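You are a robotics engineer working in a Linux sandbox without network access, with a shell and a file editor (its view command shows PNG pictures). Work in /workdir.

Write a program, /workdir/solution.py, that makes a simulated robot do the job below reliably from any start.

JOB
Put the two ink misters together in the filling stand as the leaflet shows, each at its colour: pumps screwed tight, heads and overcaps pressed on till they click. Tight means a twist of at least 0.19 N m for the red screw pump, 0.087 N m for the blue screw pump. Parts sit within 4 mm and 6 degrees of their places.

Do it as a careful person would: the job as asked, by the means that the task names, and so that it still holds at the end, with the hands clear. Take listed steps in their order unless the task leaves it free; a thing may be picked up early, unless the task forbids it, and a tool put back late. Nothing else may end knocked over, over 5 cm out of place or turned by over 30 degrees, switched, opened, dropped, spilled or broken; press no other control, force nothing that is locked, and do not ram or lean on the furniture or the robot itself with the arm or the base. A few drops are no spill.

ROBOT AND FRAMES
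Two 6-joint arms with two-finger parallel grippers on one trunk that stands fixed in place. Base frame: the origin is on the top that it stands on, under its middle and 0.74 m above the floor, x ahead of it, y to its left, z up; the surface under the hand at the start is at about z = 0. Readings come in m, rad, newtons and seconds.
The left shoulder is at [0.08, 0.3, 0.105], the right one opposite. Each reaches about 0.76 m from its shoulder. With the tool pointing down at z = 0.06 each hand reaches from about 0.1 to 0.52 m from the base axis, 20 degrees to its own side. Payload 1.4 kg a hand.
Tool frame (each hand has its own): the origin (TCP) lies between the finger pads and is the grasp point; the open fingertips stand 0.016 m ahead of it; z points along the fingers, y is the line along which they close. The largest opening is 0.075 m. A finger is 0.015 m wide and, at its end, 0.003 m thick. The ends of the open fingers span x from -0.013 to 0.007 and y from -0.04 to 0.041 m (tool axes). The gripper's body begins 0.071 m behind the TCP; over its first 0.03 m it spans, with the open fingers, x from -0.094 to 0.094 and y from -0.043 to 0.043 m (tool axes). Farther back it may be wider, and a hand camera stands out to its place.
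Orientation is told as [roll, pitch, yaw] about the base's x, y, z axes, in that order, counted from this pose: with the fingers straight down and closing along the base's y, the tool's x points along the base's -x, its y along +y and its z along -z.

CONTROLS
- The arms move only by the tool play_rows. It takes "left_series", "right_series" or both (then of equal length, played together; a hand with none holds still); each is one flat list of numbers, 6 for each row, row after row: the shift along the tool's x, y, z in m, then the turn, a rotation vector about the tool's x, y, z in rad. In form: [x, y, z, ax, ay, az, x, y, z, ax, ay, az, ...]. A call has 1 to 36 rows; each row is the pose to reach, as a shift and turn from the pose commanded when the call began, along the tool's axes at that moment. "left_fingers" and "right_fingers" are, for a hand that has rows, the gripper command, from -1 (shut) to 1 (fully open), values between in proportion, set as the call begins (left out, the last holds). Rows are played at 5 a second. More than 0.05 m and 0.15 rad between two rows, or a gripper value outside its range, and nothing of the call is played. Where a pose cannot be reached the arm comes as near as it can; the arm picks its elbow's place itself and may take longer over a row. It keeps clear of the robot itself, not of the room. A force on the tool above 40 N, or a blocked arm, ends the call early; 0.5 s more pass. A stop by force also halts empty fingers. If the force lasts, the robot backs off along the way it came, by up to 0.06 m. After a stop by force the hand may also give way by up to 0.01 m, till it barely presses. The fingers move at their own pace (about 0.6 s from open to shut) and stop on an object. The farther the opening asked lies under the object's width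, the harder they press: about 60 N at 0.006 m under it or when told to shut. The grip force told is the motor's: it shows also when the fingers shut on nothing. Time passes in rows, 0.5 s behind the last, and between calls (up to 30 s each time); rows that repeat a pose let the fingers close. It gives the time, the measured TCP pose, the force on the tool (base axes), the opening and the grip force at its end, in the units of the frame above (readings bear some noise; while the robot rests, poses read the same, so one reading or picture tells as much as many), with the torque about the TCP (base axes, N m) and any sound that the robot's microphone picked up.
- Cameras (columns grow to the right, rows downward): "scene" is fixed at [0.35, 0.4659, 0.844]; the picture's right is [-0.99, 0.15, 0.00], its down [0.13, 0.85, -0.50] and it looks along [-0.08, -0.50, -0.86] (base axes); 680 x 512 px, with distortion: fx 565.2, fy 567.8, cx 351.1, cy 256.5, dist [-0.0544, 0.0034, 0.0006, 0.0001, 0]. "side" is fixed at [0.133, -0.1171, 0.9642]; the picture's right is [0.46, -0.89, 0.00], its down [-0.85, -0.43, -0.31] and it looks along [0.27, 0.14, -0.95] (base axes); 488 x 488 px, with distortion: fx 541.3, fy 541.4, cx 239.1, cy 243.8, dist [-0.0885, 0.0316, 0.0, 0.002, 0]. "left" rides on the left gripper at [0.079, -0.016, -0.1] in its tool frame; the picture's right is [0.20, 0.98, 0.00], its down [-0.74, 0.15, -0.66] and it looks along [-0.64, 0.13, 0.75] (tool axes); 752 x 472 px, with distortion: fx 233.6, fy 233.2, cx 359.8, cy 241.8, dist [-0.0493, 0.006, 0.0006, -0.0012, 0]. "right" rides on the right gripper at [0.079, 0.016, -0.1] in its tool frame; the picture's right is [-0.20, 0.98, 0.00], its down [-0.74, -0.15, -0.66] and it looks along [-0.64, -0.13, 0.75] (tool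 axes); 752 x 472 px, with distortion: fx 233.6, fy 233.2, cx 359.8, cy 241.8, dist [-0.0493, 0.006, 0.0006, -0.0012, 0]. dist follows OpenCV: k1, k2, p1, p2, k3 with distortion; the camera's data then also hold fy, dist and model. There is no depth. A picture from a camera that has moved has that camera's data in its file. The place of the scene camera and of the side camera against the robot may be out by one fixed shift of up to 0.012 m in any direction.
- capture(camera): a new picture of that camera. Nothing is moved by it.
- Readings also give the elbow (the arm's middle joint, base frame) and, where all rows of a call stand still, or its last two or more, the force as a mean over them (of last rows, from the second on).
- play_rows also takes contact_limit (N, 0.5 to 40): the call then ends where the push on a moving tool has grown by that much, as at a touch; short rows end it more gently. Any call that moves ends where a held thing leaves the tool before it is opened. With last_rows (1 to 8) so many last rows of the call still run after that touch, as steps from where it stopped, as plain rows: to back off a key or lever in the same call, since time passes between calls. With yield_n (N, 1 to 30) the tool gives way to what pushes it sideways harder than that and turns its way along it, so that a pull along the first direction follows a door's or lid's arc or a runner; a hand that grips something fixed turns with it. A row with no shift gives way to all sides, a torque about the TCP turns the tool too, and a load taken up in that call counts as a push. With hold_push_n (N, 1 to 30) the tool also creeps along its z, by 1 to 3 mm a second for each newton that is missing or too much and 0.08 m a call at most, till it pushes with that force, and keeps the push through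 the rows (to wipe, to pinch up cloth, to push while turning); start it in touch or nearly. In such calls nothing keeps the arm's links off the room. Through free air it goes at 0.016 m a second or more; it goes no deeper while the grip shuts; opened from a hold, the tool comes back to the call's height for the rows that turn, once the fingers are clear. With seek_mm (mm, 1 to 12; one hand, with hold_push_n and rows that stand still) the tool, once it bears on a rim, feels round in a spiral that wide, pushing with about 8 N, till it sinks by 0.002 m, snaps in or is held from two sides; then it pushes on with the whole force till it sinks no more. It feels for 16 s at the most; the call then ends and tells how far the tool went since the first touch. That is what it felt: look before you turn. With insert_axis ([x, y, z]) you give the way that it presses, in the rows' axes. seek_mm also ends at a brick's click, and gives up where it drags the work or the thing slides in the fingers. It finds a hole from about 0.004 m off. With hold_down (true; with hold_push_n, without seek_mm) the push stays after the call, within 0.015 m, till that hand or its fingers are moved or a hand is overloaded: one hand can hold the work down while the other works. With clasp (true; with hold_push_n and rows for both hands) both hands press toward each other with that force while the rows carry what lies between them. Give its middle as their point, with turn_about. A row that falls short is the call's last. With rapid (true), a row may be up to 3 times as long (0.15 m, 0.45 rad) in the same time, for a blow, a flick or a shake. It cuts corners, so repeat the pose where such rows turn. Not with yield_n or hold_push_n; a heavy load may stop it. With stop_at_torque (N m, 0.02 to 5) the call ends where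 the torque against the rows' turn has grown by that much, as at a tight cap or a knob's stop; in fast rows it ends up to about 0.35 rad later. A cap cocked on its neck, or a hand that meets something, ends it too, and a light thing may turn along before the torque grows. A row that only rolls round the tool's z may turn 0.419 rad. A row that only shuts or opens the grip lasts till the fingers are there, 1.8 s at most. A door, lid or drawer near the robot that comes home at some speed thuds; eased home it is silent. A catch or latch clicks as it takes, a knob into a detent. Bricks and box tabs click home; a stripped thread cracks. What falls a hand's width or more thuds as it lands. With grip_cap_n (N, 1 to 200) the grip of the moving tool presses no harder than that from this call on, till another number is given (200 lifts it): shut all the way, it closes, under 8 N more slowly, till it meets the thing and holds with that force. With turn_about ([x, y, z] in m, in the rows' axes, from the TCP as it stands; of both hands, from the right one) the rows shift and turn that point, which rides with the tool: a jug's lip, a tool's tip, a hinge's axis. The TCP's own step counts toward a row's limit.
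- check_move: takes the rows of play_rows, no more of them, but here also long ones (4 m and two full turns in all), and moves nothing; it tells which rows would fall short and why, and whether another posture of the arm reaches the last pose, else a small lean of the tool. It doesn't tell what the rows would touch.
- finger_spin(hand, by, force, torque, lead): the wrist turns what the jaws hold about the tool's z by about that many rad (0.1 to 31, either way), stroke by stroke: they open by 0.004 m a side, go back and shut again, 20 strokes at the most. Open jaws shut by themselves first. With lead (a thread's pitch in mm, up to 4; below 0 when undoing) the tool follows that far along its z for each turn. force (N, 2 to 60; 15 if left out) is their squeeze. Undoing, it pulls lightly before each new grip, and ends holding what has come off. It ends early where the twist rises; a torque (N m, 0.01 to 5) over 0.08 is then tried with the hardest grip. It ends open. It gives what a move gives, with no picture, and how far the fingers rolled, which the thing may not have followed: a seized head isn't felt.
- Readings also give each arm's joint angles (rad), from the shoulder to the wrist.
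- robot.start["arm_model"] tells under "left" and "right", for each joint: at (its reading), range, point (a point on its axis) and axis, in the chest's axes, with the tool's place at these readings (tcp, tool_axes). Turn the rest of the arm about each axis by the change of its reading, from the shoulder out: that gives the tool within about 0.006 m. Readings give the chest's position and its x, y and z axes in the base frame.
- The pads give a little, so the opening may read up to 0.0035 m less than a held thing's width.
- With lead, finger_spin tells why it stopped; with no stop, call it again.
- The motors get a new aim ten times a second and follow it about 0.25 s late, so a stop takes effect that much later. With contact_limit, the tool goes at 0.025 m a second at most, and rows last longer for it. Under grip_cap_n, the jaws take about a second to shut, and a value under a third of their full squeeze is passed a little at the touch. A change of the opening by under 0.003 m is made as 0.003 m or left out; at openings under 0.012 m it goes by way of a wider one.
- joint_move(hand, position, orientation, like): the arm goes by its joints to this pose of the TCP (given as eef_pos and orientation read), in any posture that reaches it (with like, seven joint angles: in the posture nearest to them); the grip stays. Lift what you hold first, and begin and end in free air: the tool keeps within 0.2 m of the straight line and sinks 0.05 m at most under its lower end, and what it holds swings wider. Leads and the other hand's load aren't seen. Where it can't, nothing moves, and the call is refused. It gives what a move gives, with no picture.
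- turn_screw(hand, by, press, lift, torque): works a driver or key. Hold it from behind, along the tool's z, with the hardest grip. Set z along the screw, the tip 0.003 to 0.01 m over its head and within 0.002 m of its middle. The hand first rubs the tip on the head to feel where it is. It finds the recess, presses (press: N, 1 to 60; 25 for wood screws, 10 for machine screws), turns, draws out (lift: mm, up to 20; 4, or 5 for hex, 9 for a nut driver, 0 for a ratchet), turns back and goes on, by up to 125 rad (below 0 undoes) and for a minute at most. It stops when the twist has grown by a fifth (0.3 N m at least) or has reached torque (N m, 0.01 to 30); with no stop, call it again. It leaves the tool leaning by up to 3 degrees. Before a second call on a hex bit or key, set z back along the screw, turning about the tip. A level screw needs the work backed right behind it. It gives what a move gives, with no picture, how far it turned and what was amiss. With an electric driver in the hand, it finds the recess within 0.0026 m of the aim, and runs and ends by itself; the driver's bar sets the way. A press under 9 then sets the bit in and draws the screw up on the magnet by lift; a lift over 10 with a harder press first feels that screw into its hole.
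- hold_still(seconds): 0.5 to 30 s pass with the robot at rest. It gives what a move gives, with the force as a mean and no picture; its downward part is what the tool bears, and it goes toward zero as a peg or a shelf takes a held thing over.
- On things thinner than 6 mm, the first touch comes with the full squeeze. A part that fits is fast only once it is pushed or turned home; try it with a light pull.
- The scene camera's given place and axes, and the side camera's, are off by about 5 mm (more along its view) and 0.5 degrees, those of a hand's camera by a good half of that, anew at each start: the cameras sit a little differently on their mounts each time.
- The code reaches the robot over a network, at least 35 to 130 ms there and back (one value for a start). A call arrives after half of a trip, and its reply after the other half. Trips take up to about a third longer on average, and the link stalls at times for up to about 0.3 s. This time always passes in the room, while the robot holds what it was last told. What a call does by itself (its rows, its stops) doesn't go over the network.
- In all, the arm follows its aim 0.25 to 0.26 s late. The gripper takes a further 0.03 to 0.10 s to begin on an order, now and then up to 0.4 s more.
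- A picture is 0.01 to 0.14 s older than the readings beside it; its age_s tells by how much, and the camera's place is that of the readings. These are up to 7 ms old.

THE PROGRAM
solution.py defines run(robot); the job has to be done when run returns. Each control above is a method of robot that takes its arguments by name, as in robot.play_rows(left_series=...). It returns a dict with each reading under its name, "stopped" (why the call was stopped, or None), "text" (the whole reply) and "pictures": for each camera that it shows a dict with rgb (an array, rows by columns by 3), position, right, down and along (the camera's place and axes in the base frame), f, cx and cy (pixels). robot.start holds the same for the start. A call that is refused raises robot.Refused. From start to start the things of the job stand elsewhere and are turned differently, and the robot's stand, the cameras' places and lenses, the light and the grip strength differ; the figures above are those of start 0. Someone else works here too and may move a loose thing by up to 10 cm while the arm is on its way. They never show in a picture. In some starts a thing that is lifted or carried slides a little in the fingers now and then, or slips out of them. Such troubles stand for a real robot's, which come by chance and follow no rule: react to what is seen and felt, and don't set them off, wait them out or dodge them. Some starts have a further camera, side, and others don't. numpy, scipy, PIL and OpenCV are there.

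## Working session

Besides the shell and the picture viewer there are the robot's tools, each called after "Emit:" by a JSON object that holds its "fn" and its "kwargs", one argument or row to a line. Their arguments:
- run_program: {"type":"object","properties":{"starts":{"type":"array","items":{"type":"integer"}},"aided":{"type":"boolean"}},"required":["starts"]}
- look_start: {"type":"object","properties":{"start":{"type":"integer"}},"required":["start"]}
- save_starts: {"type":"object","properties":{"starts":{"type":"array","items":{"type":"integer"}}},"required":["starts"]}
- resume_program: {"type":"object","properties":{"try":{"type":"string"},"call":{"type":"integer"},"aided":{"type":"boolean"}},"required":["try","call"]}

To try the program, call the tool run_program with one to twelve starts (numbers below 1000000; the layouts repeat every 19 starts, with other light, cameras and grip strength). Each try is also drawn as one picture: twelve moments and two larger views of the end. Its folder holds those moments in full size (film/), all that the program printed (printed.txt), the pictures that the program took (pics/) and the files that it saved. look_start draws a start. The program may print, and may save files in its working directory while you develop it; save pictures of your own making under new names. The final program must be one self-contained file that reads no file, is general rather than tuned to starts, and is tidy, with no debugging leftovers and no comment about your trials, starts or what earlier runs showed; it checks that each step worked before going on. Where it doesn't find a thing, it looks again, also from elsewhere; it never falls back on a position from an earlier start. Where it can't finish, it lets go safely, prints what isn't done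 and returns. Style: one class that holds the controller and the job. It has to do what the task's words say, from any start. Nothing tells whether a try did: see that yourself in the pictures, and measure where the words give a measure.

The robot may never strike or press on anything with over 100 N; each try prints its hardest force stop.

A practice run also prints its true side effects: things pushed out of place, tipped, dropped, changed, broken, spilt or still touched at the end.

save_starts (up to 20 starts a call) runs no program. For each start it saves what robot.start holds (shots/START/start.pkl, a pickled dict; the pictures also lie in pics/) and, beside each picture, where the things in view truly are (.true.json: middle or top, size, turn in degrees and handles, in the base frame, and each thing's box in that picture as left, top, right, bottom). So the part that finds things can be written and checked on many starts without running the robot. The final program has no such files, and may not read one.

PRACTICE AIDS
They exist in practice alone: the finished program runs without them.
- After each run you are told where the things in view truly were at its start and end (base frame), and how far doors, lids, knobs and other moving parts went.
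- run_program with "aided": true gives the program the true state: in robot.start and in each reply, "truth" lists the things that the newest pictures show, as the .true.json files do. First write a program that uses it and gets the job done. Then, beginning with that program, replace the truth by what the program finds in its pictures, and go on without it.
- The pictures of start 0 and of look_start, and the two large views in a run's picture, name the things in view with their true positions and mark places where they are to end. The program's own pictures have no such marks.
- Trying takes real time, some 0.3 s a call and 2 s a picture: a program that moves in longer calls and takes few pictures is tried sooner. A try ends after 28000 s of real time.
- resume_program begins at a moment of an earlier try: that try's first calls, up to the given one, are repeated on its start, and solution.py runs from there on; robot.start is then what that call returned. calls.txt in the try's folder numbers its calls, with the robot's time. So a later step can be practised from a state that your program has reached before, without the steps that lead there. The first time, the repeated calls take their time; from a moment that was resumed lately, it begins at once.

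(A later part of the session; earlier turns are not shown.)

```bash
cd /workdir && cat src/45_planning.py
```

```text
# ---------------------------------------------------------------- grips and free space

def surface(pieces, spacing):
    """Points spread over the pieces' corners, edges and faces."""
    clouds = []
    for piece in pieces:
        n = int(2 * piece.radius / spacing) + 1
        weights = np.array(sorted(((i, j, n - i - j) for i in range(n + 1) for j in range(n + 1 - i)), key=min)) / n
        points = np.einsum("wk,tkc->wtc", weights, piece.points[ConvexHull(piece.points).simplices]).reshape(-1, 3)
        clouds += [piece.points, points[np.unique(np.round(points / spacing), axis=0, return_index=True)[1]]]
    return np.vstack(clouds)


FINGER_CLOUD = np.vstack([surface(SHAPES["finger"][:1], 0.006), surface(SHAPES["finger"][1:], 0.02)])
HAND_CLOUD = surface(SHAPES["hand"], 0.022)
SPINS = about(2, np.radians(np.arange(0, 360, 10)))
FINGERTIP = np.array([0.004, 0.0, 0.016])


def margins(arm, q, opening, things, load):
    """The free space (m) round an arm in each posture, less an allowance that grows away from the fingertips."""
    p, r, joints, _ = true_chain(arm, q)
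    finger = FINGER_CLOUD + np.reshape(opening, (-1, 1, 1)) * [0, 0.5, 0] + np.zeros((len(q), 1, 1))
    rest = np.vstack([HAND_CLOUD, load]) + np.zeros((len(q), 1, 1))
    cloud = np.concatenate([rest, finger, finger * [1, -1, 1]], 1)
    points = cloud @ inverse(r) + p[:, None]
    gaps = clearance(things, points + 0.0025 * UP) - 0.04 * np.linalg.norm((cloud - FINGERTIP)[..., ::2], axis=-1)
    forearm = joints[:, 2:3] + (joints[:, 3:4] - joints[:, 2:3]) * np.linspace(0.2, 1, 7)[:, None]
    links = clearance(things, np.concatenate([forearm, joints[:, 4:]], 1), 0.08) - 0.045
    upper, body = joints[:, 2:3] - joints[:, 1:2], points[:, :len(HAND_CLOUD)] - joints[:, 1:2]
    nearest = np.clip((body * upper).sum(-1, keepdims=True) / (upper ** 2).sum(-1, keepdims=True), 0, 1) * upper
    return np.concatenate([gaps, links, np.linalg.norm(body - nearest, axis=-1) - 0.045], 1).min(1)


def rate(arm, p, r, opening, lift, things, load=np.zeros((0, 3))):
    """Joint angles for tool poses, and their worth (about 1 at best, below 0.25 useless): room in the joints and
    round the hand, on the way down from lift above."""
    shape = r.shape[:-2]
    p, r = np.broadcast_to(p, shape + (3,)).reshape(-1, 3), r.reshape(-1, 3, 3)
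    opening = np.broadcast_to(opening, shape).ravel()
    q, room, space = np.zeros((2, len(p), 6)), np.full(len(p), -1.0), np.full(len(p), 0.03)
    k = np.flatnonzero((r[:, 2, 2] < -0.12) & (np.linalg.norm(p - arm.points[1], axis=1) < 0.75))
    if len(k):
        q[:, k], rooms = solve_joints(arm, p[k] + np.array([0, lift])[:, None, None] * UP, r[k])
        room[k] = np.where(np.abs(q[0, k] - q[1, k]).max(1) < 1, rooms.min(0), -1)
    for part in (0, 0.25, 0.6, 1) if lift else (0,):
        k = np.flatnonzero((room > 0.05) & (space > 0.002))
        if len(k):
            space[k] = np.minimum(space[k], margins(arm, q[0, k] + (q[1, k] - q[0, k]) * part, opening[k], things, load))
    worth = np.minimum(np.minimum(space / 0.008, room / 0.2), 1)
    worth = np.where(worth > 0.25, worth + 0.1 * np.minimum(space / 0.02, 1) + 0.1 * np.minimum(room / 0.6, 1), 0)
    return q[0].reshape(shape + (6,)), worth.reshape(shape)


def grip_styles(kind):
    """Tool poses on a part, in its frame: from the side at every pitch, and for the small parts by their two ends."""
    part = PARTS[kind]
    small = kind in ("head", "cap")
    pitches = np.radians(np.arange(-170, 181, 10) if small else np.arange(-80, 81, 10))
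    r = np.concatenate([hand_pose(0 * pitches, pitches), about(0, [-np.pi / 2, np.pi / 2][:2 * small]) @ DOWN])
    by_ends = np.arange(len(r)) >= len(pitches)
    return Record(p=np.where(by_ends, part.length / 2, part.height)[:, None] * UP - r[..., 2] * part.depth, r=r,
                  width=np.where(by_ends, part.length, part.width),
                  awkward=np.r_[0.2 * np.abs(pitches - 0.3), [0.2] * 2 * small])


def rate_grips(arm, thing, styles, things):
    """For each style of grip, its best turn about the part's axis: worth, tool pose and the fingers' opening."""
    frames = thing.r @ SPINS
    p, r = thing.t + apply(frames, styles.p[:, None]), frames @ styles.r[:, None]
    rows, best = np.arange(len(p)), None
    for gap, share in ((0.008, 1), (0.004, 0.55)):
        opening = styles.width + 2 * gap
        worth = rate(arm, p, r, opening[:, None], PARTS[thing.kind].lift, things)[1]
        worth = np.minimum(worth, 1.2 * share) * (np.abs(r[..., 2, 1]) < 0.37) * (1 - 0.5 * np.abs(r[..., 2, 1]))
        k = worth.argmax(1)
        found = Record(worth=worth[rows, k], p=p[rows, k], r=r[rows, k], opening=opening)
        if best is None:
            best = found
        better = found.worth > best.worth
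        for key, values in vars(best).items():
            values[better] = vars(found)[key][better]
    return best


def raised(arm, q, z):
    """A posture with the tool lifted to z, leaning outward as far as the wrist needs it."""
    p, r = true_chain(arm, q)[:2]
    if p[2] >= z:
        return q
    outward = unit((p - arm.points[0]) * [1, 1, 0])
    leans = turn(np.cross(outward, UP) * np.arange(0, 1.01, 0.1)[:, None])
    postures, room = solve_joints(arm, np.r_[p[:2], z], leans @ r, np.tile(q, (len(leans), 1)))
    return postures[(room > 0.04).argmax()] if (room > 0.04).any() else None


def spaced(arm, stations, step):
    """Postures along a way through joint stations, the tool at most step (m) and a matching turn apart."""
    blend = np.linspace(0, 1, 11)[1:, None]
    dense = np.vstack([stations[0]] + [a + (b - a) * blend for a, b in zip(stations, stations[1:])])
    p, r = chain(arm, dense)[:2]
    lengths = np.maximum(np.linalg.norm(np.diff(p, axis=0), axis=1) / step,
                         np.linalg.norm(turn_of(r[1:] @ inverse(r[:-1])), axis=1) / min(0.12, 6 * step))
    marks = np.r_[0, np.cumsum(lengths + 1e-9)]
    wanted = np.linspace(0, marks[-1], int(marks[-1]) + 2)[1:]
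    return np.stack([np.interp(wanted, marks, dense[:, i]) for i in range(6)], 1)


def route(arm, start, goal, opening, things, load):
    """Joint stations of a free way, up, across and down, or None."""
    ends = true_chain(arm, np.array([start, goal]))[0]
    at_ends = np.minimum(margins(arm, np.array([start, goal]), opening, things, load), 0.018)
    best, best_spare = None, -0.012
    for detour, z in product((False, True), (0.14, 0.17, 0.2, 0.23, 0.26, 0.3)):
        tops = [raised(arm, q, z) for q in (start, goal)]
        if any(q is None for q in tops):
            continue
        middle = [(tops[0] + tops[1]) / 2 + [0, -0.25, 0, 0, 0, 0]] * detour
        stations = np.array([start, tops[0], *middle, tops[1], goal])
        way = spaced(arm, stations, 0.012)
        away = np.linalg.norm(true_chain(arm, way)[0][:, None] - ends, axis=-1)
        needed = np.minimum((at_ends + 0.1 * away).min(1), 0.018) - 0.002
        spare = (margins(arm, way, opening, things, load) - needed).min()
        if spare > best_spare and ((way > arm.limits[:, 0]) & (way < arm.limits[:, 1])).all():
            best, best_spare = stations, spare
        if best_spare >= 0:
            break
    return best
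```

```bash
cd /workdir && sed -n 1,370p src/50_control.py
```

```text
class Misters:
    """The controller of the two arms and the job that it does. A step that goes wrong raises RuntimeError."""

    def __init__(self, robot):
        self.robot = robot
        self.now = dict(robot.start)
        self.arms = {hand: make_arm(robot.start, hand) for hand in HANDS}
        for hand, arm in self.arms.items():
            arm.command, arm.adrift, arm.parked, arm.low = self.joints(hand), True, False, 0.0
            arm.play, arm.droop, arm.lag = np.zeros(6), np.zeros(6), FRICTION.copy()
            side = 1 if hand == "left" else -1
            arm.survey = [solve_joints(arm, [x, side * y, z], hand_pose(side * heading, lean, side * way), model=chain)[0]
                          for x, y, z, heading, lean, way in SURVEY]
        self.room = [make_thing("table", None, np.zeros(3))]
        self.things, self.views, self.pictures = {}, [], 0
        self.current, self.held, self.clicked = None, None, False

    # ------------------------------------------------------------ readings

    def call(self, name, **arguments):
        try:
            reply = getattr(self.robot, name)(**arguments)
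        except self.robot.Refused as refusal:
            raise RuntimeError(f"{name} was refused: {refusal}") from None
        self.now.update(reply)
        self.clicked |= any(sound in str(reply.get("heard")) for sound in ("snap", "click"))
        return reply

    def read_pose(self, hand):
        roll, pitch, yaw = self.now[hand + "_orientation"]
        return np.array(self.now[hand + "_eef_pos"]), about(2, yaw) @ about(1, pitch) @ about(0, roll) @ DOWN

    def joints(self, hand):
        coarse = np.array(self.now[hand + "_joint angles"])[JOINTS]
        return (coarse + solve_joints(self.arms[hand], *self.read_pose(hand), coarse, chain, 2)[0]) / 2

    def pose(self, hand):
        return true_chain(self.arms[hand], self.joints(hand), self.arms[hand].play)[:2]

    # ------------------------------------------------------------ motion

    def play(self, hand, postures, **options):
        """Plays joint commands as rows, with further rows between those that lie too far apart."""
        arm = self.arms[hand]
        postures = np.clip(np.vstack([arm.command, postures]), arm.limits[:, 0] + 0.004, arm.limits[:, 1] - 0.004)
        p, r = chain(arm, postures)[:2]
        sizes = np.maximum(np.linalg.norm(np.diff(p, axis=0), axis=1) / 0.046,
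                           np.linalg.norm(turn_of(r[1:] @ inverse(r[:-1])), axis=1) / 0.143)
        rows = np.vstack([np.linspace(a, b, int(size) + 2)[1:] for a, b, size in zip(postures, postures[1:], sizes)])
        arm.parked = False
        for first in range(0, len(rows), 36):
            (p0, r0), (p, r) = chain(arm, arm.command)[:2], chain(arm, rows[first:first + 36])[:2]
            series = np.c_[(p - p0) @ r0, turn_of(r0.T @ r)].ravel().tolist()
            stopped = self.call("play_rows", **{hand + "_series": series}, **options)["stopped"]
            arm.command = self.joints(hand) if stopped else rows[first:first + 36][-1]
            arm.play = np.tanh((arm.command - arm.droop - self.joints(hand)) / 0.004)
            if stopped:
                arm.adrift = True
                raise RuntimeError(f"the {hand} arm was stopped: {stopped}")

    def grip(self, hand, opening, force=200):
        fingers = {hand + "_fingers": float(np.clip(opening / 0.0375 - 1, -1, 1))}
        self.play(hand, [self.arms[hand].command] * (4 if opening else 7), grip_cap_n=force, **fingers)

    def anchor(self, hand):
        """Rows count from the pose commanded last; a joint move in free air makes that pose known."""
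        arm = self.arms[hand]
        command = solve_joints(arm, *self.read_pose(hand), self.joints(hand), chain)[0]
        self.call("joint_move", hand=hand, position=list(self.now[hand + "_eef_pos"]),
                  orientation=list(self.now[hand + "_orientation"]))
        arm.command, arm.adrift, arm.droop = command, False, np.zeros(6)

    def glide(self, hand, p, r, free=True):
        """A slow straight move that leads every joint by its friction, and in free air learns that friction."""
        arm, start = self.arms[hand], self.joints(hand)
        p0, r0 = true_chain(arm, start)[:2]
        twist = turn_of(r @ r0.T)
        parts = np.linspace(0, 1, 3 + int(np.linalg.norm(p - p0) / 0.007 + np.linalg.norm(twist) / 0.06))[:, None]
        way, room = solve_joints(arm, p0 + (p - p0) * parts, turn(twist * parts) @ r0, start + 0 * parts)
        way = np.vstack([start, way[1:][np.cumprod(room[1:] > -0.05) > 0]])
        if len(way) > 1:
            signs = np.tanh(np.diff(way, axis=0) * len(way) / 0.003)
            rows = way[1:] + arm.lag * signs + arm.droop
            self.play(hand, np.vstack([rows, rows[-1]]))
            steady = free * (np.abs(way[-1] - start) > 0.012) * (np.abs(signs.mean(0)) > 0.9)
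            arm.lag += 0.5 * steady * (np.clip((rows[-1] - arm.droop - self.joints(hand)) * signs[-1], 0.003, 0.03) - arm.lag)

    def shift(self, hand, rise, free=True):
        p, r = self.pose(hand)
        self.glide(hand, p + rise * UP, r, free)

    def place(self, hand, goal, tolerance=0.001):
        """Brings the joints to a posture closely: shakes off their friction and makes up for the arm's droop."""
        arm = self.arms[hand]
        p, r = true_chain(arm, goal)[:2]
        if np.linalg.norm(p - self.pose(hand)[0]) > 0.005:
            self.glide(hand, p, r)
        for _ in range(3):
            centre = goal + arm.droop
            self.play(hand, np.vstack([centre, centre + SHAKE, centre]))
            arm.play = np.zeros(6)
            arm.droop = np.clip(arm.droop + 0.7 * (goal - self.joints(hand)), -0.025, 0.025)
            if np.linalg.norm(p - self.pose(hand)[0]) < tolerance:
                break

    def swing(self, hand, point, depth):
        """Lowers a point of the tool by the shoulder alone, so that the other joints stay exactly where they are."""
        arm, q = self.arms[hand], self.joints(hand)
        p, r, points, axes = true_chain(arm, q)
        angle = -depth / jacobian(p + r @ point, points, axes)[2, 1]
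        goal = arm.command.copy()
        goal[1] = q[1] + arm.droop[1] + np.sign(angle) * arm.lag[1] + angle
        self.play(hand, np.linspace(arm.command, goal, 3 + int(abs(goal[1] - arm.command[1]) / 0.006))[1:])

    def bearing(self, hand, q, force):
        """The commands with which the fingertips push down with a force in these postures."""
        arm = self.arms[hand]
        p, r, points, axes = true_chain(arm, q)
        torques = -force * jacobian(p + apply(r, FINGERTIP), points, axes)[..., 2, :]
        return q + arm.droop + torques / STIFFNESS + FRICTION * [0, 1, 1, 0, 0, 0] * bool(force)

    def push(self, hand, q, force):
        command = self.bearing(hand, q, force)
        self.play(hand, np.vstack([spaced(self.arms[hand], [self.arms[hand].command, command], 0.008), command]))

    def withdraw(self, hand):
        """Goes straight up from where the hand has been working low."""
        arm = self.arms[hand]
        height, arm.low = arm.low - self.pose(hand)[0][2], 0.0
        if height > 0.003:
            self.shift(hand, height, free=False)

    def travel(self, hand, goal):
        """Takes a hand to a posture over a free way, the other one parked."""
        for other, arm in self.arms.items():
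            if other != hand and not arm.parked:
                self.park(other)
        self.fly(hand, goal)

    def fly(self, hand, goal):
        arm = self.arms[hand]
        self.withdraw(hand)
        if arm.adrift:
            self.anchor(hand)
        stations = route(arm, self.joints(hand), goal, self.now[hand + "_opening"], self.obstacles(hand), self.load(hand))
        if stations is None:
            raise RuntimeError(f"the {hand} arm has no free way")
        stations = [arm.command, *(stations[1:] + arm.droop)]
        self.play(hand, np.vstack([np.vstack([spaced(arm, [a, b], 0.03), b]) for a, b in zip(stations, stations[1:])
                                   if a is stations[0] or np.abs(a - b).max() > 1e-3]))

    def park(self, hand):
        self.fly(hand, self.arms[hand].survey[-1])
        self.arms[hand].parked = True

    # ------------------------------------------------------------ the scene

    def resting(self, *but):
        """The room and the things whose places are known."""
        but += (self.held.thing,) if self.held else ()
        return self.room + [thing for thing in self.things.values()
                            if thing.t is not None and not any(thing is other for other in but)]

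    def obstacles(self, hand, *but):
        other = self.arms[HANDS[hand == "left"]]
        return self.resting(*but) + gripper_things(*true_chain(other, other.survey[-1])[:2], 0.075)

    def load(self, hand):
        if not self.held or self.held.hand != hand:
            return np.zeros((0, 3))
        return surface(self.held.thing.pieces, 0.012) @ self.held.r.T + self.held.t

    def base_of(self, part):
        return self.things[("stand", None) if part.kind == "bottle" else ("bottle", part.colour)]

    def on_axis(self, part, z):
        """The point at a height on the axis of the part's place."""
        base = self.base_of(part)
        foot = base.t + base.r @ HOLES[part.colour] if part.kind == "bottle" else base.t
        return foot + base.r[:, 2] * (z - foot[2])

    def home(self, part):
        """The part where it is to be let go of."""
        return moved(part, self.on_axis(part, PARTS[part.kind].seat + THREAD * (part.kind == "pump")), np.eye(3))

    def at_home(self, part):
        return (np.linalg.norm(part.t - self.on_axis(part, part.t[2])) < 0.003 and part.r[2, 2] > 0.99
                and PARTS[part.kind].seat - 0.003 < part.t[2] < self.home(part).t[2] + 0.0035)

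    # ------------------------------------------------------------ seeing

    def look(self, hand, free=True):
        """A picture from a hand, its camera placed by the arm's calibration and by the board's grid."""
        arm = self.arms[hand]
        free = free and not (self.held and self.held.thing.kind == "bottle")
        view = make_view(self.call("capture", camera=hand)["pictures"][hand])
        p, r = self.read_pose(hand)
        shot = Record(q=self.joints(hand), play=arm.play, mount_t=(view.t - p) @ r, mount_r=r.T @ view.r)
        view.t, view.r, j = camera_pose(arm, shot)
        information = gauge(view, j @ arm.spread @ j.T + POSE_NOISE * (4 if free else 16))
        if information is not None and free:
            shot.t, shot.r, shot.information = view.t, view.r, information
            arm.shots.append(shot)
            calibrate(arm)
        self.pictures += 1
        view.hand, view.shot, view.number, view.opening = hand, shot, self.pictures, self.now[hand + "_opening"]
        view.slack = 2.0 if information is None else 0.5
        mount(view, arm)
        self.views = self.views[-39:] + [view]
        self.review(view)
        return view

    def around(self, thing, view):
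        """What else may hide the thing in a view."""
        holds_other = self.held and self.held.thing is not thing and self.held.hand == view.hand
        return self.resting(thing) + ([carried(self.held, *view.tool)] if holds_other else [])

    def review(self, view):
        """Notes the things that a view shows not to be where they were."""
        for thing in self.resting():
            if thing.kind in RESTS and thing.missed is None and not thing.seated:
                fit = fit_thing(thing, [view], self.around(thing, view), resting_doubt(thing, 0.003), (6, 3))
                if fit.expected > 30 and fit.support < 0.25:
                    thing.missed = view.number

    def follow(self, thing, view):
        """Updates a resting thing's place from one view. In the fingers' shade a part of its outline has to do."""
        others = self.around(thing, view)
        fit = near = fit_thing(thing, [view], others, resting_doubt(thing, 0.001))
        if near.support < 0.65:
            fit = fit_thing(thing, [view], others, resting_doubt(thing), (14, 8, 5, 3, 2))
        if fit.support > 0.65:
            thing.t, thing.r, thing.missed = fit.t, fit.r, None
        elif near.support < 0.4 or np.linalg.norm(near.t - thing.t) > 0.002:
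            thing.missed = thing.missed or view.number
            raise RuntimeError(f"the {name_of(thing)} isn't seen where it was")

    def look_at(self, point, way=None):
        """A view of a point from a direction, or else from one that the latest views haven't had."""
        r = hand_pose(np.arange(24) * np.pi / 12, np.array([[0.0], [0.3], [0.6]])) + np.zeros((4, 1, 1, 1, 1))
        p = point - r[..., 0] * 0.025 - r[..., 2] * np.array([0.05, 0.09, 0.13, 0.16])[:, None, None, None]
        p, r = p[p[..., 2] > 0.125], r[p[..., 2] > 0.125]
        sights = p + r @ [0.079, 0, -0.1] - point
        far, sights = np.linalg.norm(sights, axis=1), unit(sights)
        if way is None:
            earlier = unit([view.t - point for view in self.views[-4:]])
            merit = np.minimum(np.arccos(np.clip(sights @ earlier.T, -1, 1)).min(1), 0.7)
        else:
            merit = 2 * sights @ way
        merit += (cast(self.resting(), point + 0.003 * UP, sights).depths > far) - 2 * far
        options = []
        for hand in [self.held.hand] if self.held else HANDS:
            q, worth = rate(self.arms[hand], p, r, self.now[hand + "_opening"], 0, self.obstacles(hand), self.load(hand))
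            scores = np.where(worth > 0.7, worth + merit - 0.15 * self.arms[hand].parked, -9)
            options.append((scores.max(), hand, q[scores.argmax()]))
        score, hand, q = max(options, key=lambda option: option[0])
        if score < -8:
            raise RuntimeError("no camera can be brought to look")
        self.travel(hand, q)
        return self.look(hand)

    def sweep(self):
        """Views of the whole board."""
        for hand in [self.held.hand] if self.held else HANDS:
            for q in self.arms[hand].survey:
                self.travel(hand, q)
                self.look(hand)

    def link_arms(self):
        """Each arm counts the grid's cells from its own readings; the stand as both see it makes the counts agree."""
        board = make_thing("board", None, find_board(self.views))
        stands = [search(make_thing("stand"), [view for view in self.views if view.hand == hand], self.room + [board])
                  for hand in HANDS]
        if not all(stand and stand.support > 0.6 for stand in stands):
            raise RuntimeError("the stand isn't found")
        arm, shift = self.arms["right"], np.round((stands[0].t - stands[1].t) / GRID) * GRID
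        arm.errors[:3] += shift
        for record in arm.shots + [view for view in self.views if view.hand == "right"]:
            record.t = record.t + shift
        for view in self.views:
            mount(view, self.arms[view.hand])
        self.room += [make_thing("board", None, find_board(self.views))]
        self.room += [make_thing("base", None, (arm.points[0] + arm.errors[:3]) * [1, 1, 0]) for arm in self.arms.values()]

    def candidate(self, thing):
        """The best place for a missed thing in the views since then: loose, or on its mister."""
        views = [view for view in self.views if view.number >= thing.missed]
        known = [other for other in self.resting(thing) if other.missed is None]
        fits = [] if thing.seated else [search(thing, views, known)]
        if thing.kind != "stand" and (thing.seated or thing is self.current):
            home = self.home(thing)
            for rise in [0] if thing.seated else [-0.005, 0, 0.005, 0.012, 0.022]:
                doubt = resting_doubt(home) if thing.seated else np.diag([0.003] * 3 + [0.1, 0.1, 0.01]) ** 2
                fits.append(fit_thing(moved(home, home.t + rise * UP, home.r), views[-6:], known, doubt, (9, 6, 4, 3, 2)))
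        return max((fit for fit in fits if fit), key=lambda fit: fit.support, default=None)

    def find(self, thing):
        """Finds a missed thing again: in the latest views, then from other sides, then all over the board."""
        for attempt in range(9):
            fit = self.candidate(thing)
            if fit and fit.support > 0.64 and fit.sightings > 1:
                break
            if fit and fit.support > 0.5:
                self.look_at(middle_of(fit))
            elif attempt % 4 == 3 or thing.t is None:
                self.sweep()
            else:
                self.look_at(middle_of(thing))
        else:
            raise RuntimeError(f"the {name_of(thing)} isn't found")
        rack = self.things.get(("rack", None))
        if rack and thing.kind == "pump" and max(abs(thing.t[2] - RACK_Z), abs(fit.t[2] - RACK_Z)) < 0.002:
            rack.t = rack.t + (fit.t - thing.t) * [1, 1, 0] * (np.linalg.norm(fit.t - thing.t) > 0.01)
        thing.facing = thing.kind not in ("head", "cap") or thing.facing and np.linalg.norm(fit.t - thing.t) < 0.004
        thing.t, thing.r, thing.since, thing.missed = fit.t, fit.r, thing.missed, None
        for other in self.things.values():
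            if other.seated and thing.kind == "stand":
                other.t = self.home(other).t

    def refresh(self):
        for thing in list(self.things.values()):
            if thing.missed is not None and not (self.held and self.held.thing is thing):
                self.find(thing)

    def tell_ends(self, part):
        """Makes the open end of a cap or head its foot, looking at its ends if the views so far don't tell."""
        length = PARTS[part.kind].length
        for attempt in range(4):
            evidence = hollowness(part, [view for view in self.views if view.number >= part.since], self.resting(part))
            if abs(evidence) > 1.5 or attempt == 3:
                break
            axis = part.r[:, 2] * (np.sign(part.r[2, 2]) if abs(part.r[2, 2]) > 0.7 else (-1) ** attempt)
            self.follow(part, self.look_at(middle_of(part) + axis * (length / 2 + 0.002), unit(axis + 0.5 * UP)))
        if evidence < 0:
            part.t, part.r = part.t + part.r[:, 2] * length, part.r @ DOWN
        part.facing = True

    # ------------------------------------------------------------ picking and putting

    def rests(self, part):
        """Ways to put the part down on open spots of the board."""
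        board = self.room[1]
        spots = board.t + [(x, y, 0.03) for x in np.arange(-0.11, 0.11, 0.02) for y in np.arange(-0.34, 0.35, 0.02)]
        openness = clearance(self.resting(part)[len(self.room):], spots, 0.07)
        for side in (1, -1):
            spot = spots[(openness - 0.15 * np.linalg.norm(spots[:, :2] - [0.3, 0.16 * side], axis=1)).argmax()]
            for tilt, height, turns in RESTS[part.kind][part.kind == "pump":]:
                for r in about(2, np.arange(12 if tilt else 1) * np.pi / 6) @ about(1, tilt):
                    yield moved(part, np.r_[spot[:2], MAT_Z + height], r)

    def detours(self, part):
        """For each rest: the part there, each arm's worth of its grips there, and the worth of going on from there."""
        styles = grip_styles(part.kind)
        homes = self.grips(self.home(part), part, styles)
        for rest in self.rests(part):
            there = self.grips(rest, part, styles)
            yield rest, there, max((np.minimum(there[hand].worth, homes[hand].worth) - styles.awkward).max() for hand in HANDS)

    def grips(self, posed, part, styles, hands=HANDS):
        return {hand: rate_grips(self.arms[hand], posed, styles, self.obstacles(hand, part)) for hand in hands}

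    def choose_grip(self, part):
        """The hand, tool pose and opening for a grip that also suits the part's place, or else a rest on the way."""
        styles = grip_styles(part.kind)
        picks, homes = self.grips(part, part, styles), self.grips(self.home(part), part, styles)
        options = [(np.minimum(picks[hand].worth, homes[hand].worth), 0, hand) for hand in HANDS]
        if max(worth.max() for worth, _, _ in options) < 0.5:
            options += [(np.minimum(picks[hand].worth, there[hand].worth).clip(0, max(onward, 0.05)), 0.2, hand)
                        for _, there, onward in self.detours(part) for hand in HANDS]
        scores = np.array([np.where(worth > 0, worth - styles.awkward - cost, -9) for worth, cost, _ in options])
```

```bash
cd /workdir && sed -n 371,740p src/50_control.py
```

```text
        option, k = np.unravel_index(scores.argmax(), scores.shape)
        if scores[option, k] < -8:
            raise RuntimeError(f"there is no room to grip the {name_of(part)}")
        hand = options[option][2]
        return hand, picks[hand].p[k], picks[hand].r[k], picks[hand].opening[k], styles.width[k]

    def in_arm_frame(self, view, p, r=np.eye(3)):
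        """A pose seen in the view just taken, as the arm's joints would place it."""
        (p0, r0), (p1, r1) = view.tool, self.pose(view.hand)
        return p1 + r1 @ r0.T @ (p - p0), r1 @ r0.T @ r

    def posture(self, hand, p, r):
        q, room = solve_joints(self.arms[hand], p, r)
        if room < 0:
            raise RuntimeError(f"the {hand} arm doesn't reach")
        return q

    def pick(self, part):
        size = PARTS[part.kind]
        hand, p, r, opening, width = self.choose_grip(part)
        arm, planned = self.arms[hand], moved(part, part.t, part.r)
        self.grip(hand, opening)
        self.travel(hand, self.posture(hand, p + size.lift * UP, r))
        top = max((piece.points @ part.r[2]).max() for piece in part.pieces) + part.t[2]
        for step in range(6):
            view = self.look(hand)
            self.follow(part, view)
            if np.linalg.norm(part.t - planned.t) > 0.004 or any(thing.missed for thing in self.resting()):
                raise RuntimeError("things have moved")
            change = part.r @ planned.r.T
            goal = self.in_arm_frame(view, part.t + change @ (p - planned.t), change @ r)
            arm.low = p[2] + size.lift
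            if step == 0:
                self.place(hand, self.posture(hand, goal[0] + min(top + 0.024 - p[2], size.lift) * UP, goal[1]))
            elif (np.abs((goal[0] - self.pose(hand)[0]) @ r) < np.array([0.0015, 0.0012, 0.001]) * (1 + step / 4)).all():
                break
            else:
                self.glide(hand, *goal)
        else:
            raise RuntimeError(f"the fingers don't come to the {name_of(part)}")
        self.grip(hand, 0, size.force)
        view = self.look(hand, free=False)
        fit, (p, r) = fit_thing(part, [view], self.around(part, view), resting_doubt(part, 0.001)), view.tool
        held = self.held = Record(hand=hand, thing=part, width=width, opening=opening, t=(fit.t - p) @ r, r=r.T @ fit.r)
        self.check_grip()
        square_in_fingers(held)
        posed = carried(held, p, r)
        fit = self.fit_held(posed, view, 1)
        held.seen, held.bias = relative(fit, view.t, view.r), relative(posed, fit.t, fit.r)
        self.withdraw(hand)

    def check_grip(self):
        if not -0.0045 < self.now[self.held.hand + "_opening"] - self.held.width < 0.0025:
            raise RuntimeError(f"the {name_of(self.held.thing)} isn't in the grip")

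    def fit_held(self, posed, view, play):
        """The held part as a view shows it, given some play to slide down and to turn between the pads."""
        (p, r), axes = view.tool, np.kron(np.eye(2), view.tool[1])
        spread = np.array([0.0004, 0.0002, 0.0004, 0.004, 0.025, 0.004]) * [play, 1, play, 1, play, 1]
        doubt = axes @ np.diag(spread ** 2) @ axes.T + np.diag([0, 0, 0.003 * min(play, 1), 0, 0, 0]) ** 2
        return fit_thing(posed, [view], self.around(self.held.thing, view),
                         pivoted(doubt, p + r[:, 2] * PARTS[posed.kind].depth - posed.t), (9, 6, 4, 3, 2) if play >= 1 else (2,))

    def check_hold(self, view):
        """Looks whether the part has slid in the fingers. The picture taken at the grip tells how far such a fit errs."""
        self.check_grip()
        held = self.held
        posed = carried(held.seen, view.t, view.r)
        best = self.fit_held(posed, view, 0.1)
        needed = max(best.support + 0.06 + 3 / (best.expected + 1), 0.45)
        for slide, play in ((0, 1), (0.005, 3), (0.012, 3), (0.02, 3)):
            if needed < 0.8:
                fit = self.fit_held(moved(posed, posed.t - slide * UP, posed.r), view, play)
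                if fit.support > needed:
                    best, needed = fit, fit.support + 0.03
        held.seen, found = relative(best, view.t, view.r), relative(carried(held.bias, best.t, best.r), *view.tool)
        held.t, held.r = found.t, found.r

    def release(self):
        """Opens the fingers and notes where the part was let go of."""
        held, self.held = self.held, None
        part = carried(held, *self.pose(held.hand))
        held.thing.t, held.thing.r = part.t, part.r
        self.grip(held.hand, held.opening)
        self.withdraw(held.hand)

    def stance_for(self, posed):
        """The best tool pose that brings the held part to a pose."""
        held = self.held
        style = Record(p=-(held.t @ held.r)[None], r=held.r.T[None], width=np.array([held.width]))
        found = self.grips(posed, held.thing, style, [held.hand])[held.hand]
        return Record(worth=found.worth[0], p=found.p[0], r=found.r[0], opening=found.opening[0])

    def carry(self, stance):
        hand, lift = self.held.hand, PARTS[self.held.thing.kind].lift
        self.travel(hand, self.posture(hand, stance.p + lift * UP, stance.r))
        self.arms[hand].low, self.held.opening = stance.p[2] + lift, stance.opening

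    def set_aside(self):
        """Puts the held part down on the board, so that it can be gripped in a better way."""
        hand, part = self.held.hand, self.held.thing
        options = [(self.stance_for(rest), rest, onward) for rest, _, onward in self.detours(part)]
        stance, rest, _ = max(options, key=lambda option: min(option[0].worth, max(option[2], 0.05)) + 0.1 * option[0].worth)
        if not stance.worth:
            raise RuntimeError(f"there is no room to put the {name_of(part)} down")
        self.carry(stance)
        self.check_hold(self.look(hand))
        self.place(hand, self.posture(hand, stance.p + 0.02 * UP, stance.r))
        view = self.look(hand)
        self.check_hold(view)
        posed = carried(self.held, *view.tool)
        self.shift(hand, MAT_Z - min((piece.points @ posed.r[2]).min() + posed.t[2] for piece in part.pieces), free=False)
        self.release()
        part.t, part.r = np.r_[part.t[:2], rest.t[2]], righting(part.r @ rest.r[2]) @ part.r
        self.follow(part, self.look(hand))

    def aim(self, hand, part, z, tolerance, height=0.0, offset=(0, 0, 0)):
        """Brings the fingertips, or a height on the held part, closely above a point of the part's place, such that a
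        swing of the shoulder lands on it. Returns that point of the tool and how far above it is."""
        arm, gap = self.arms[hand], 0.006
        for attempt in range(6):
            view = self.look(hand)
            if self.held:
                self.check_hold(view)
            self.follow(self.base_of(part), view)
            p, r = self.pose(hand)
            target = self.in_arm_frame(view, self.on_axis(part, z))[0] + offset
            point = self.held.t + self.held.r[:, 2] * height if self.held else FINGERTIP
            upright = righting(r @ self.held.r[:, 2]) @ r if self.held else r
            goal = self.posture(hand, target - upright @ point, upright)
            way = jacobian(target, *true_chain(arm, goal)[2:])[:3, 1]
            rise = (p + r @ point - target)[2]
            miss = np.linalg.norm(p + r @ point - target - way * rise / way[2])
            if attempt and miss < tolerance + 0.0002 * attempt and abs(rise - gap) < 0.003:
                return point, rise
            self.place(hand, goal + np.eye(6)[1] * gap / way[2], 0.0007)
        raise RuntimeError(f"the {name_of(part)} doesn't come over its place")

    def enter(self, height, rim, tolerance, depth, force, needed):
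        """Leads a height on the held part past the rim that it has to clear, trying a little aside if it sits up."""
        hand, part = self.held.hand, self.held.thing
        across = unit(self.pose(hand)[1][:, 1] * [1, 1, 0])
        for offset in 0.0013 * np.array([0 * UP, np.cross(UP, across), np.cross(across, UP), across, -across]):
            point, rise = self.aim(hand, part, rim, tolerance, height, offset)
            self.swing(hand, point, rise + depth)
            if force:
                self.press(hand, [force])
            view = self.look(hand, free=False)
            self.check_hold(view)
            posed = carried(self.held, *view.tool)
            if self.clicked or posed.t[2] + posed.r[2, 2] * height < rim - needed:
                return
            self.swing(hand, point, -0.008)
        raise RuntimeError(f"the {name_of(part)} doesn't go in")

    def put(self):
        """Carries the held part to its place and lets go of it there."""
        hand, part = self.held.hand, self.held.thing
        stance = self.stance_for(self.home(part))
        if not stance.worth:
            return self.set_aside()
        self.carry(stance)
        for entry in ENTRIES[part.kind]:
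            self.enter(*entry)
        if part.kind == "bottle":
            self.shift(hand, PARTS["bottle"].seat - 0.001 - carried(self.held, *self.pose(hand)).t[2], free=False)
        if part.kind == "head" and stance.r[2, 2] < -0.8:
            self.press(hand, (8, 14, 20))
        self.release()
        self.inspect(hand, part)

    # ------------------------------------------------------------ fastening

    def inspect(self, hand, part):
        """Measures a part that has been put on its place."""
        view, base = self.look(hand), self.base_of(part)
        self.follow(base, view)
        posed = moved(part, self.on_axis(part, part.t[2]), np.eye(3))
        doubt = np.diag([0.0003, 0.0003, 0.004, 0.01, 0.01, 0.01]) ** 2
        if part.kind == "bottle":
            posed, doubt = self.home(part), resting_doubt(posed, 0.002)
        fit = fit_thing(posed, [view], self.around(part, view), doubt, (9, 6, 4, 3, 2))
        if fit.support < 0.6:
            part.missed = view.number
            raise RuntimeError(f"the {name_of(part)} isn't seen on its place")
        part.t, part.r, part.missed = fit.t, fit.r, None

    def press(self, hand, forces):
        """Pushes down harder and harder till something clicks."""
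        q = self.joints(hand)
        for force in forces:
            if not self.clicked:
                self.push(hand, q, force)
        self.push(hand, q, 0)

    def stances(self, part, z, leans, opening, *but):
        """For each hand: postures with the fingertips on the part's axis, by lean and heading, and their worth."""
        r = hand_pose(np.arange(48) * -np.pi / 24, np.array(leans)[:, None])
        p = self.on_axis(part, z) - r @ FINGERTIP
        return {hand: rate(arm, p, r, opening, 0.03, self.obstacles(hand, *but)) for hand, arm in self.arms.items()}

    def press_home(self, part):
        """Presses a head or cap down with the shut fingertips."""
        top, leans = part.t[2] + PARTS[part.kind].length, np.array([0.1, 0.2, 0.35, 0.5])
        stances = self.stances(part, top, leans, 0, part, self.base_of(part))
        scores = {hand: (worth > 0) * (worth - 0.4 * leans[:, None] + 1) for hand, (_, worth) in stances.items()}
        hand = max(HANDS, key=lambda hand: scores[hand].max() - 0.05 * self.arms[hand].parked)
        if not scores[hand].any():
            raise RuntimeError(f"there is no room to press the {name_of(part)}")
        p, r = true_chain(self.arms[hand], stances[hand][0].reshape(-1, 6)[scores[hand].argmax()])[:2]
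        self.grip(hand, 0, 20)
        self.travel(hand, self.posture(hand, p + 0.03 * UP, r))
        self.arms[hand].low = p[2] + 0.03
        point, rise = self.aim(hand, part, top, 0.001)
        self.swing(hand, point, rise + 0.004)
        self.press(hand, (10, 16, 22, 28, 33))
        self.withdraw(hand)
        self.grip(hand, 0.05)
        self.inspect(hand, part)

    def plan_strokes(self, pump):
        """The hand and the tool axes of the longest clockwise stroke round the pump."""
        options = []
        for hand, (q, worth) in self.stances(pump, GRIP_Z, (0.26, 0.2, 0.35, 0.45), 0.046).items():
            for lean, first in np.argwhere(worth > 0.4):
                k = (first + np.arange(21)) % 48
                smooth = np.r_[True, np.abs(np.diff(q[lean, k], axis=0)).max(1) < 0.35]
                k = k[np.cumprod((worth[lean, k] > 0.4) & smooth) > 0]
                options.append((len(k) - 1.5 * lean + 3 * worth[lean, k].mean(), hand, q[lean, k]))
        _, hand, postures = max(options, key=lambda option: option[0], default=(0, None, []))
        if len(postures) < 5:
            raise RuntimeError(f"there is no room to turn the {name_of(pump)}")
        return hand, true_chain(self.arms[hand], postures)[1]

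    def stroke(self, hand, pump, axes, force, firm):
        """Grips the pump's step, bears down, so that the bottle can't turn along, and turns briskly, so that it can't
        creep. Returns the twists that were read on the way."""
        arm, z = self.arms[hand], pump.t[2] + GRIP_Z - PARTS["pump"].seat
        tips = self.in_arm_frame(self.views[-1], self.on_axis(pump, z))[0]
        way = solve_joints(arm, tips - axes @ FINGERTIP, axes)[0]
        self.place(hand, way[0], 0.0015)
        self.grip(hand, 0, 200 if firm else 30)
        if not 0.015 < self.now[hand + "_opening"] < 0.029:
            raise RuntimeError(f"the {name_of(pump)} isn't in the grip")
        self.push(hand, way[0], force)
        twists = []
        for part in np.array_split(way[1:], len(way) // 5 if firm else 1):
            self.play(hand, self.bearing(hand, part, force))
            twists.append(self.now[hand + "_moment"][2])
        self.push(hand, self.joints(hand), 0)
        self.grip(hand, 0.046)
        self.play(hand, way[::-1] + arm.droop)
        return twists

    def screw(self, pump):
        """Runs the pump down its thread and tightens it. The wrist's own friction shows in the twist that is read."""
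        hand, axes = self.plan_strokes(pump)
        p = self.on_axis(pump, pump.t[2] + GRIP_Z - PARTS["pump"].seat + 0.03) - axes[0] @ FINGERTIP
        self.grip(hand, 0.046)
        self.travel(hand, self.posture(hand, p, axes[0]))
        self.arms[hand].low = p[2]
        needed, force, twists = TIGHT[pump.colour], 12 + 110 * TIGHT[pump.colour], []
        for _ in range(6 + 150 // len(axes)):
            self.inspect(hand, pump)
            if sum(twist > needed + WRIST_FRICTION for twist in twists) >= 3:
                return self.withdraw(hand)
            if pump.t[2] > PARTS["pump"].seat + 0.0025:
                self.stroke(hand, pump, axes, 8, firm=False)
            else:
                twists += self.stroke(hand, pump, axes, min(force + max(len(twists) - 6, 0), 35), firm=True)
        raise RuntimeError(f"the {name_of(pump)} doesn't get tight")

    def fasten(self, part):
        """Makes a part that is on its place fast, and from then on counts it as one with its bottle."""
        if part.kind == "pump":
            self.screw(part)
        elif part.kind != "bottle" and not self.clicked:
            self.press_home(part)
            if not self.clicked:
                raise RuntimeError(f"the {name_of(part)} doesn't click")
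        if not self.at_home(part):
            raise RuntimeError(f"the {name_of(part)} sits badly")
        part.seated = True
        if part.kind != "bottle":
            rise = (PARTS[part.kind].seat - PARTS["bottle"].seat) * UP
            self.base_of(part).pieces = self.base_of(part).pieces + [
                convex((piece.points + rise) * 1000, piece.tint, piece.edged) for piece in part.pieces]
            del self.things[part.kind, part.colour]

    # ------------------------------------------------------------ the job

    def survey(self):
        for hand, arm in self.arms.items():
            p, r = self.read_pose(hand)
            way = solve_joints(arm, p + [[0, 0, 0.025], [-0.08, 0, 0.04]], r, model=chain)[0]
            self.play(hand, spaced(arm, [arm.command, *way], 0.03))
        self.sweep()
        self.link_arms()
        for key in [("stand", None)] + list(product(PARTS, HOLES)):
            thing = self.things[key] = make_thing(*key)
            thing.missed = 1
            self.find(thing)
            if key == ("pump", "blue"):
                a, b = (self.things["pump", colour].t for colour in HOLES)
                self.things["rack", None] = make_thing("rack", None, np.r_[(a + b)[:2] / 2, MAT_Z],
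                                                       about(2, np.arctan2(*(b - a)[1::-1])))

    def advance(self, part):
        """Does the next step with a part."""
        self.refresh()
        if self.held:
            self.put()
        elif self.at_home(part):
            self.fasten(part)
        elif not part.facing:
            self.tell_ends(part)
        else:
            self.clicked = False
            self.pick(part)

    def recover(self):
        """After a step went wrong: keeps a part that is still well held, else lets go, and draws the hands back."""
        if self.held:
            part, lost = self.held.thing, not -0.0045 < self.now[self.held.hand + "_opening"] - self.held.width < 0.0025
            if lost or self.clicked:
                self.release()
                part.missed, part.facing = self.pictures + 1, part.kind not in ("head", "cap")
        for hand, arm in self.arms.items():
            if arm.low and not self.held:
                self.push(hand, self.joints(hand), 0)
                self.grip(hand, max(self.now[hand + "_opening"], 0.046 * (self.now[hand + "_grip_force"] > 2)))
            self.withdraw(hand)

    def install(self, kind):
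        """Puts both parts of a kind in, the other one first if one of them gives trouble."""
        pending, troubles = [part for part in self.things.values() if part.kind == kind and not part.seated], []
        for _ in range(40):
            if not pending:
                return
            self.current = pending[0]
            try:
                if troubles and troubles[-1]:
                    troubles.append(None)
                    self.recover()
                self.advance(self.current)
            except RuntimeError as trouble:
                troubles.append(trouble)
                if len(troubles) > 24:
                    break
                if "no room" in str(trouble) and not self.held:
                    pending.reverse()
            if self.current.seated:
                pending.remove(self.current)
                self.clicked = False
        raise RuntimeError(next(filter(None, reversed(troubles)), f"the {name_of(pending[0])} doesn't get to its place"))

    def work(self):
        self.survey()
        for kind in PARTS:
            self.install(kind)
        for hand in HANDS:
            self.park(hand)


def run(robot):
    Misters(robot).work()
```

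```bash
cd /workdir && cat devbase.py dv.py t4.py; ls runs | tail; nproc; free -g
```

```text
import sys,pickle,time,os,traceback,functools
sys.path.insert(0,'/workdir')
import mister as M
from mister import *
np.set_printoptions(precision=1,suppress=True,linewidth=220)
KNOWN=('time_s','chest','taken','truth')+tuple(h+'_'+k for h in HANDS for k in ('eef','ori','force','mo','op','grip','joint','elb','mean'))+('left joints allow','right joints allow')
KIND={'stand':'stand','bottle':'bottle','pump':'pump','head':'head','overcap':'cap','rack':'rack'}
MID={'stand':15,'bottle':43,'pump':-16.5,'head':6.5,'cap':15.5,'rack':37}
def fmt(x):
    if isinstance(x,Record) and hasattr(x,'kind'): return name_of(x).replace(' ','_')
    if isinstance(x,Record): return '.'
    if isinstance(x,np.ndarray): return '.' if x.size>3 else str(x*1000)
    if isinstance(x,float): return '%.4g'%x
    return str(x)[:60]
class Saver(pickle.Pickler):
    def persistent_id(s,o):
        if isinstance(o,np.ndarray) and o.dtype==np.uint8 and o.ndim==3: return s.ids.get(id(o))
class Loader(pickle.Unpickler):
    def persistent_load(s,pid):
        im=np.load(pid[0]+'.npy'); return blur(im,0.7) if pid[1] else im
def load(path): return Loader(open(path,'rb')).load()
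class Dev(M.Misters):
    patience=2
    def __init__(s,robot):
        s.f=open('log.txt','w'); s.n=0; s.depth=0; s.tr={}; s.errs=[]; s.t0=time.time()
        super().__init__(robot)
    def say(s,*a): print(' '*s.depth+' '.join(str(x) for x in a),file=s.f,flush=True)
    def call(s,name,**k):
        s.n+=1
        try: r=super().call(name,**k)
        except RuntimeError: s.n-=0; raise
        for t in r.get('truth') or []: s.tr[t['name']]=t
        extra=[l for l in r['text'].split('\n') if not l.startswith(KNOWN)]
        if extra or r['stopped']: s.say('[%d %s]'%(s.n,name),r['stopped'],str(extra)[:300])
        return r
    def look(s,h,*a,**k):
        v=super().look(h,*a,**k); v.n=s.n; v.path=os.path.abspath('ck/%d'%s.n); os.makedirs('ck',exist_ok=True); np.save(v.path,v.rgb); v.truth=s.now.get('truth')
        s.say('look #%d call %d'%(v.number,s.n),h,'' if v.slack<1 else 'UNGAUGED',[name_of(t) for t in s.things.values() if t.missed==v.number] or '')
        s.dump('v%d.pkl'%v.number,dict(view=v,things=s.things,room=s.room,held=s.held))
        return v
    def dump(s,name,d):
        os.makedirs('ck',exist_ok=True); p=Saver(open('ck/'+name,'wb')); p.ids={}
        for v in s.views:
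            if hasattr(v,'path'): p.ids[id(v.rgb)]=(v.path,0); p.ids[id(v.smooth)]=(v.path,1)
        p.dump(d)
    def checkpoint(s):
        d={k:v for k,v in vars(s).items() if k not in ('robot','f')}; d['now']=dict(d['now'],pictures=None); s.dump('s%d.pkl'%s.n,d)
    def true(s,th):
        """true foot and axis in the job's frame"""
        def get(th):
            for n,t in s.tr.items():
                if KIND.get(n.split()[-1])==th.kind and (th.colour is None or n.startswith(th.colour)): return t
        t,st=get(th),s.things.get(('stand',None))
        if not t or st is None or st.t is None or not get(st): return ''
        w=(st.t-get(st)['centre'])*[1,1,0]; ax=(about(2,np.radians(t['yaw']))@about(1,np.radians(t['tilt'])))[:,2]
        return 'TRUE %s t%s y%.0f'%((np.array(t['centre'])+w-ax*MID[th.kind]/1000)*1000,t['tilt'],t['yaw'])
    def where(s,th): return '%s %s t%.1f %s'%(name_of(th),th.t*1000,np.degrees(np.arccos(np.clip(th.r[2,2],-1,1))),s.true(th))
    def st(s,h):
        p,r=s.pose(h); return 'p %s l%.0f F %s Mz %s op %.1f g%.0f'%(p*1000,np.degrees(np.arccos(-r[2,2])),np.array(s.now[h+'_force']),s.now[h+'_moment'][2],s.now[h+'_opening']*1000,s.now[h+'_grip_force'])
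    def survey(s):
        if not s.things: super().survey()
    def advance(s,part):
        s.checkpoint(); s.say('== CK %d t=%.0f real %.0f'%(s.n,s.now['time_s'],time.time()-s.t0),name_of(part))
        try: super().advance(part)
        except RuntimeError as e: s.say('!! ',e); s.errs.append('%d:%s'%(s.n,e)); assert len(s.errs)<s.patience,'patience'; raise
    def check_hold(s,view):
        h=s.held; t0,r0,seen=h.t,h.r,h.seen; del FITS[:]; super().check_hold(view)
        s.say('hold',*(['SLID',(h.t-t0)*1000,np.degrees(turn_of(h.r@r0.T))] if np.linalg.norm(h.t-t0)>0.001 or np.linalg.norm(turn_of(h.r@r0.T))>0.02 else []),'sup',' '.join('%.2f'%f.support for f in FITS),'/%d'%FITS[0].expected,s.where(carried(h,*view.tool)))
    def follow(s,th,view):
        t0=th.t; del FITS[:]
        try: super().follow(th,view)
        finally: s.say('follow d',(th.t-t0)*1000,'sup',' '.join('%.2f'%f.support for f in FITS),s.where(th))
    def inspect(s,h,th):
        try: super().inspect(h,th)
        finally: s.say('inspect sup %.2f/%d'%(FITS[-1].support,FITS[-1].expected),s.where(th),s.rel(th))
    def rel(s,th):
        if th.kind!='pump' or not s.tr: return ''
        y=(s.tr[th.colour+' screw pump']['yaw']-s.tr[th.colour+' spray bottle']['yaw'])%360; y0=vars(th).setdefault('y0',y)
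        return 'REL %d'%((y-y0+180)%360-180)
    def find(s,th):
        super().find(th); s.say('found',s.where(th))
    def place(s,h,goal,*a):
        n=s.n; super().place(h,goal,*a); s.say('place',s.n-n,'calls err',(s.pose(h)[0]-true_chain(s.arms[h],goal)[0])*1000)
    def glide(s,h,p,r,*a,**k):
        super().glide(h,p,r,*a,**k); s.say('glide',s.n,'err',(s.pose(h)[0]-p)*1000,s.st(h))
FITS=[]
_fit=M.fit_thing
def fit_thing(*a,**k):
    f=_fit(*a,**k); FITS.append(f); del FITS[:-8]; return f
M.fit_thing=fit_thing
def traced(name,state):
    base=getattr(M.Misters,name)
    def f(s,*a,**k):
        if not state: s.say(name,*map(fmt,a))
        s.depth+=1
        try: r=base(s,*a,**k)
        finally: s.depth-=1
        if state: s.say(name,s.n,*map(fmt,a),*([] if r is None else ['->',fmt(r)]),s.st(a[0]))
        return r
    setattr(Dev,name,f)
for n in 'pick put set_aside aim enter press_home screw tell_ends look_at sweep recover release'.split():
    if hasattr(M.Misters,n): traced(n,0)
for n in 'grip swing push fly stroke'.split(): traced(n,1)
def resume(robot,run,n,cls=Dev):
    s=cls.__new__(cls); s.robot=robot; s.f=open('log.txt','w'); vars(s).update(load('/workdir/runs/%s/ck/s%d.pkl'%(run,n))); s.depth=0; s.t0=time.time(); s.errs=[]
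    for th in list(s.things.values())+s.room:
        if not (th.kind=='bottle'): th.pieces=SHAPES[th.kind]
    return s
def go(s):
    try: s.work()
    except Exception: traceback.print_exc(file=s.f); print(traceback.format_exc()[-300:])
    s.checkpoint(); print('calls',s.n,'t %.0f'%s.now['time_s'],'; '.join(s.errs)[:400])
from devbase import *
import pv
from show import sheet,tag,bright
from pv import draw,crop,true_things
def V(run,k):
    d=load(f'/workdir/runs/{run}/ck/v{k}.pkl')
    for th in list(d['things'].values())+d['room']+d['view'].gripper:
        if len(th.pieces)==len(SHAPES[th.kind]): th.pieces=SHAPES[th.kind]
    return Record(**d)
def truth_of(d):
    T={t['name']:t for t in d.view.truth}
    return T
def TT(d,W):
    return true_things({t['name']:t for t in d.view.truth},W)
import re
def calls(run):
    return {int(m[2]):int(m[1]) for m in re.finditer(r'look #(\d+) call (\d+)',open(f'/workdir/runs/{run}/log.txt').read())}
def near(run,c):
    N=calls(run); return V(run,N[min(N,key=lambda k:(abs(k-c),k))])
def posed(d,key):
    th=d.things[key]
    if d.held and d.held.thing is th: th=carried(carried and d.held,*d.view.tool)
    return th,[t for t in d.things.values() if t is not d.things[key] and t.t is not None]
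from pv import *
import sys
class R: pass
def mock(k):
    r=R(); r.start=cam.load(k); b=Misters(r); T=cam.truth(k); b.current=None
    b.room+=[make_thing('board',None,np.array(T['mister project board']['centre'])*[1,1,0])]+[make_thing('base',None,a.points[0]*[1,1,0]) for a in b.arms.values()]
    b.things=true_things(T)
    for th in b.things.values():
        th.t[2]={'stand':MAT_Z,'rack':MAT_Z,'pump':RACK_Z}.get(th.kind,MAT_Z if th.r[2,2]>.9 else th.t[2])
    return b
def lean(r): return np.degrees(np.arctan2(-r[2,0]*-1,-r[2,2]))
def plan(b,k):
    out=[]; Q={h:a.survey[-1] for h,a in b.arms.items()}
    def fly(h,p,r,op):
        a=b.arms[h]; g=b.posture(h,p,r); st=route(a,Q[h],g,op,b.obstacles(h),b.load(h)); Q[h]=g
        if st is None: return 'NOWAY'
        return '%d'%(true_chain(a,st)[0][:,2].max()*100)+'d'*(len(st)>4)
    for kind in PARTS:
        for c in HOLES:
            part=b.things[kind,c]; t0=time.time(); txt=c[0]+kind[:3]
            for i in range(3):
                try: h,p,r,op,w=b.choose_grip(part)
                except RuntimeError as e: txt+=' '+str(e); break
                for o in HANDS:
                    if o!=h: Q[o]=b.arms[o].survey[-1]
                L=PARTS[kind].lift*UP; txt+=' %s%+d/%d'%(h[0],-lean(r),(op-w)*500)+'^'+fly(h,p+L,r,op)
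                b.held=Record(hand=h,thing=part,width=w,opening=op,t=(part.t-p)@r,r=r.T@part.r)
                st=b.stance_for(b.home(part))
                if st.worth: txt+=' >%+d %.2f^'%(-lean(st.r),st.worth)+fly(h,st.p+L,st.r,w); hm=b.home(part); part.t,part.r=hm.t,hm.r; b.held=None; break
                opts=[(b.stance_for(rest),rest,on) for rest,_,on in b.detours(part)]
                st,rest,on=max(opts,key=lambda o:min(o[0].worth,max(o[2],.05))+.1*o[0].worth)
                txt+=' RELAY(%.2f,%.2f)^'%(st.worth,on)+fly(h,st.p+L,st.r,w); part.t,part.r=rest.t,rest.r; b.held=None
            if kind=='pump': h,ax=b.plan_strokes(part); txt+=' screw %s%d l%d'%(h[0],len(ax),-lean(ax[0]))
            b.screw=lambda p:None; b.clicked=True
            part.t[2]=PARTS[kind].seat
            try: b.fasten(part)
            except RuntimeError as e: txt+=' '+str(e)
            out.append(txt+' (%.0fs)'%(time.time()-t0))
    print(k,' | '.join(out),flush=True)
if __name__=='__main__':
    for k in map(int,sys.argv[1:]): plan(mock(k),k)
023_start6
023_start7
023_start8
024_start0
025_start0
026_start0
027_start0
028_start0
029_start0
030_start0
2
               total        used        free      shared  buff/cache   available
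Mem:               3           0           3           0           0           3
Swap:              0           0           0
```

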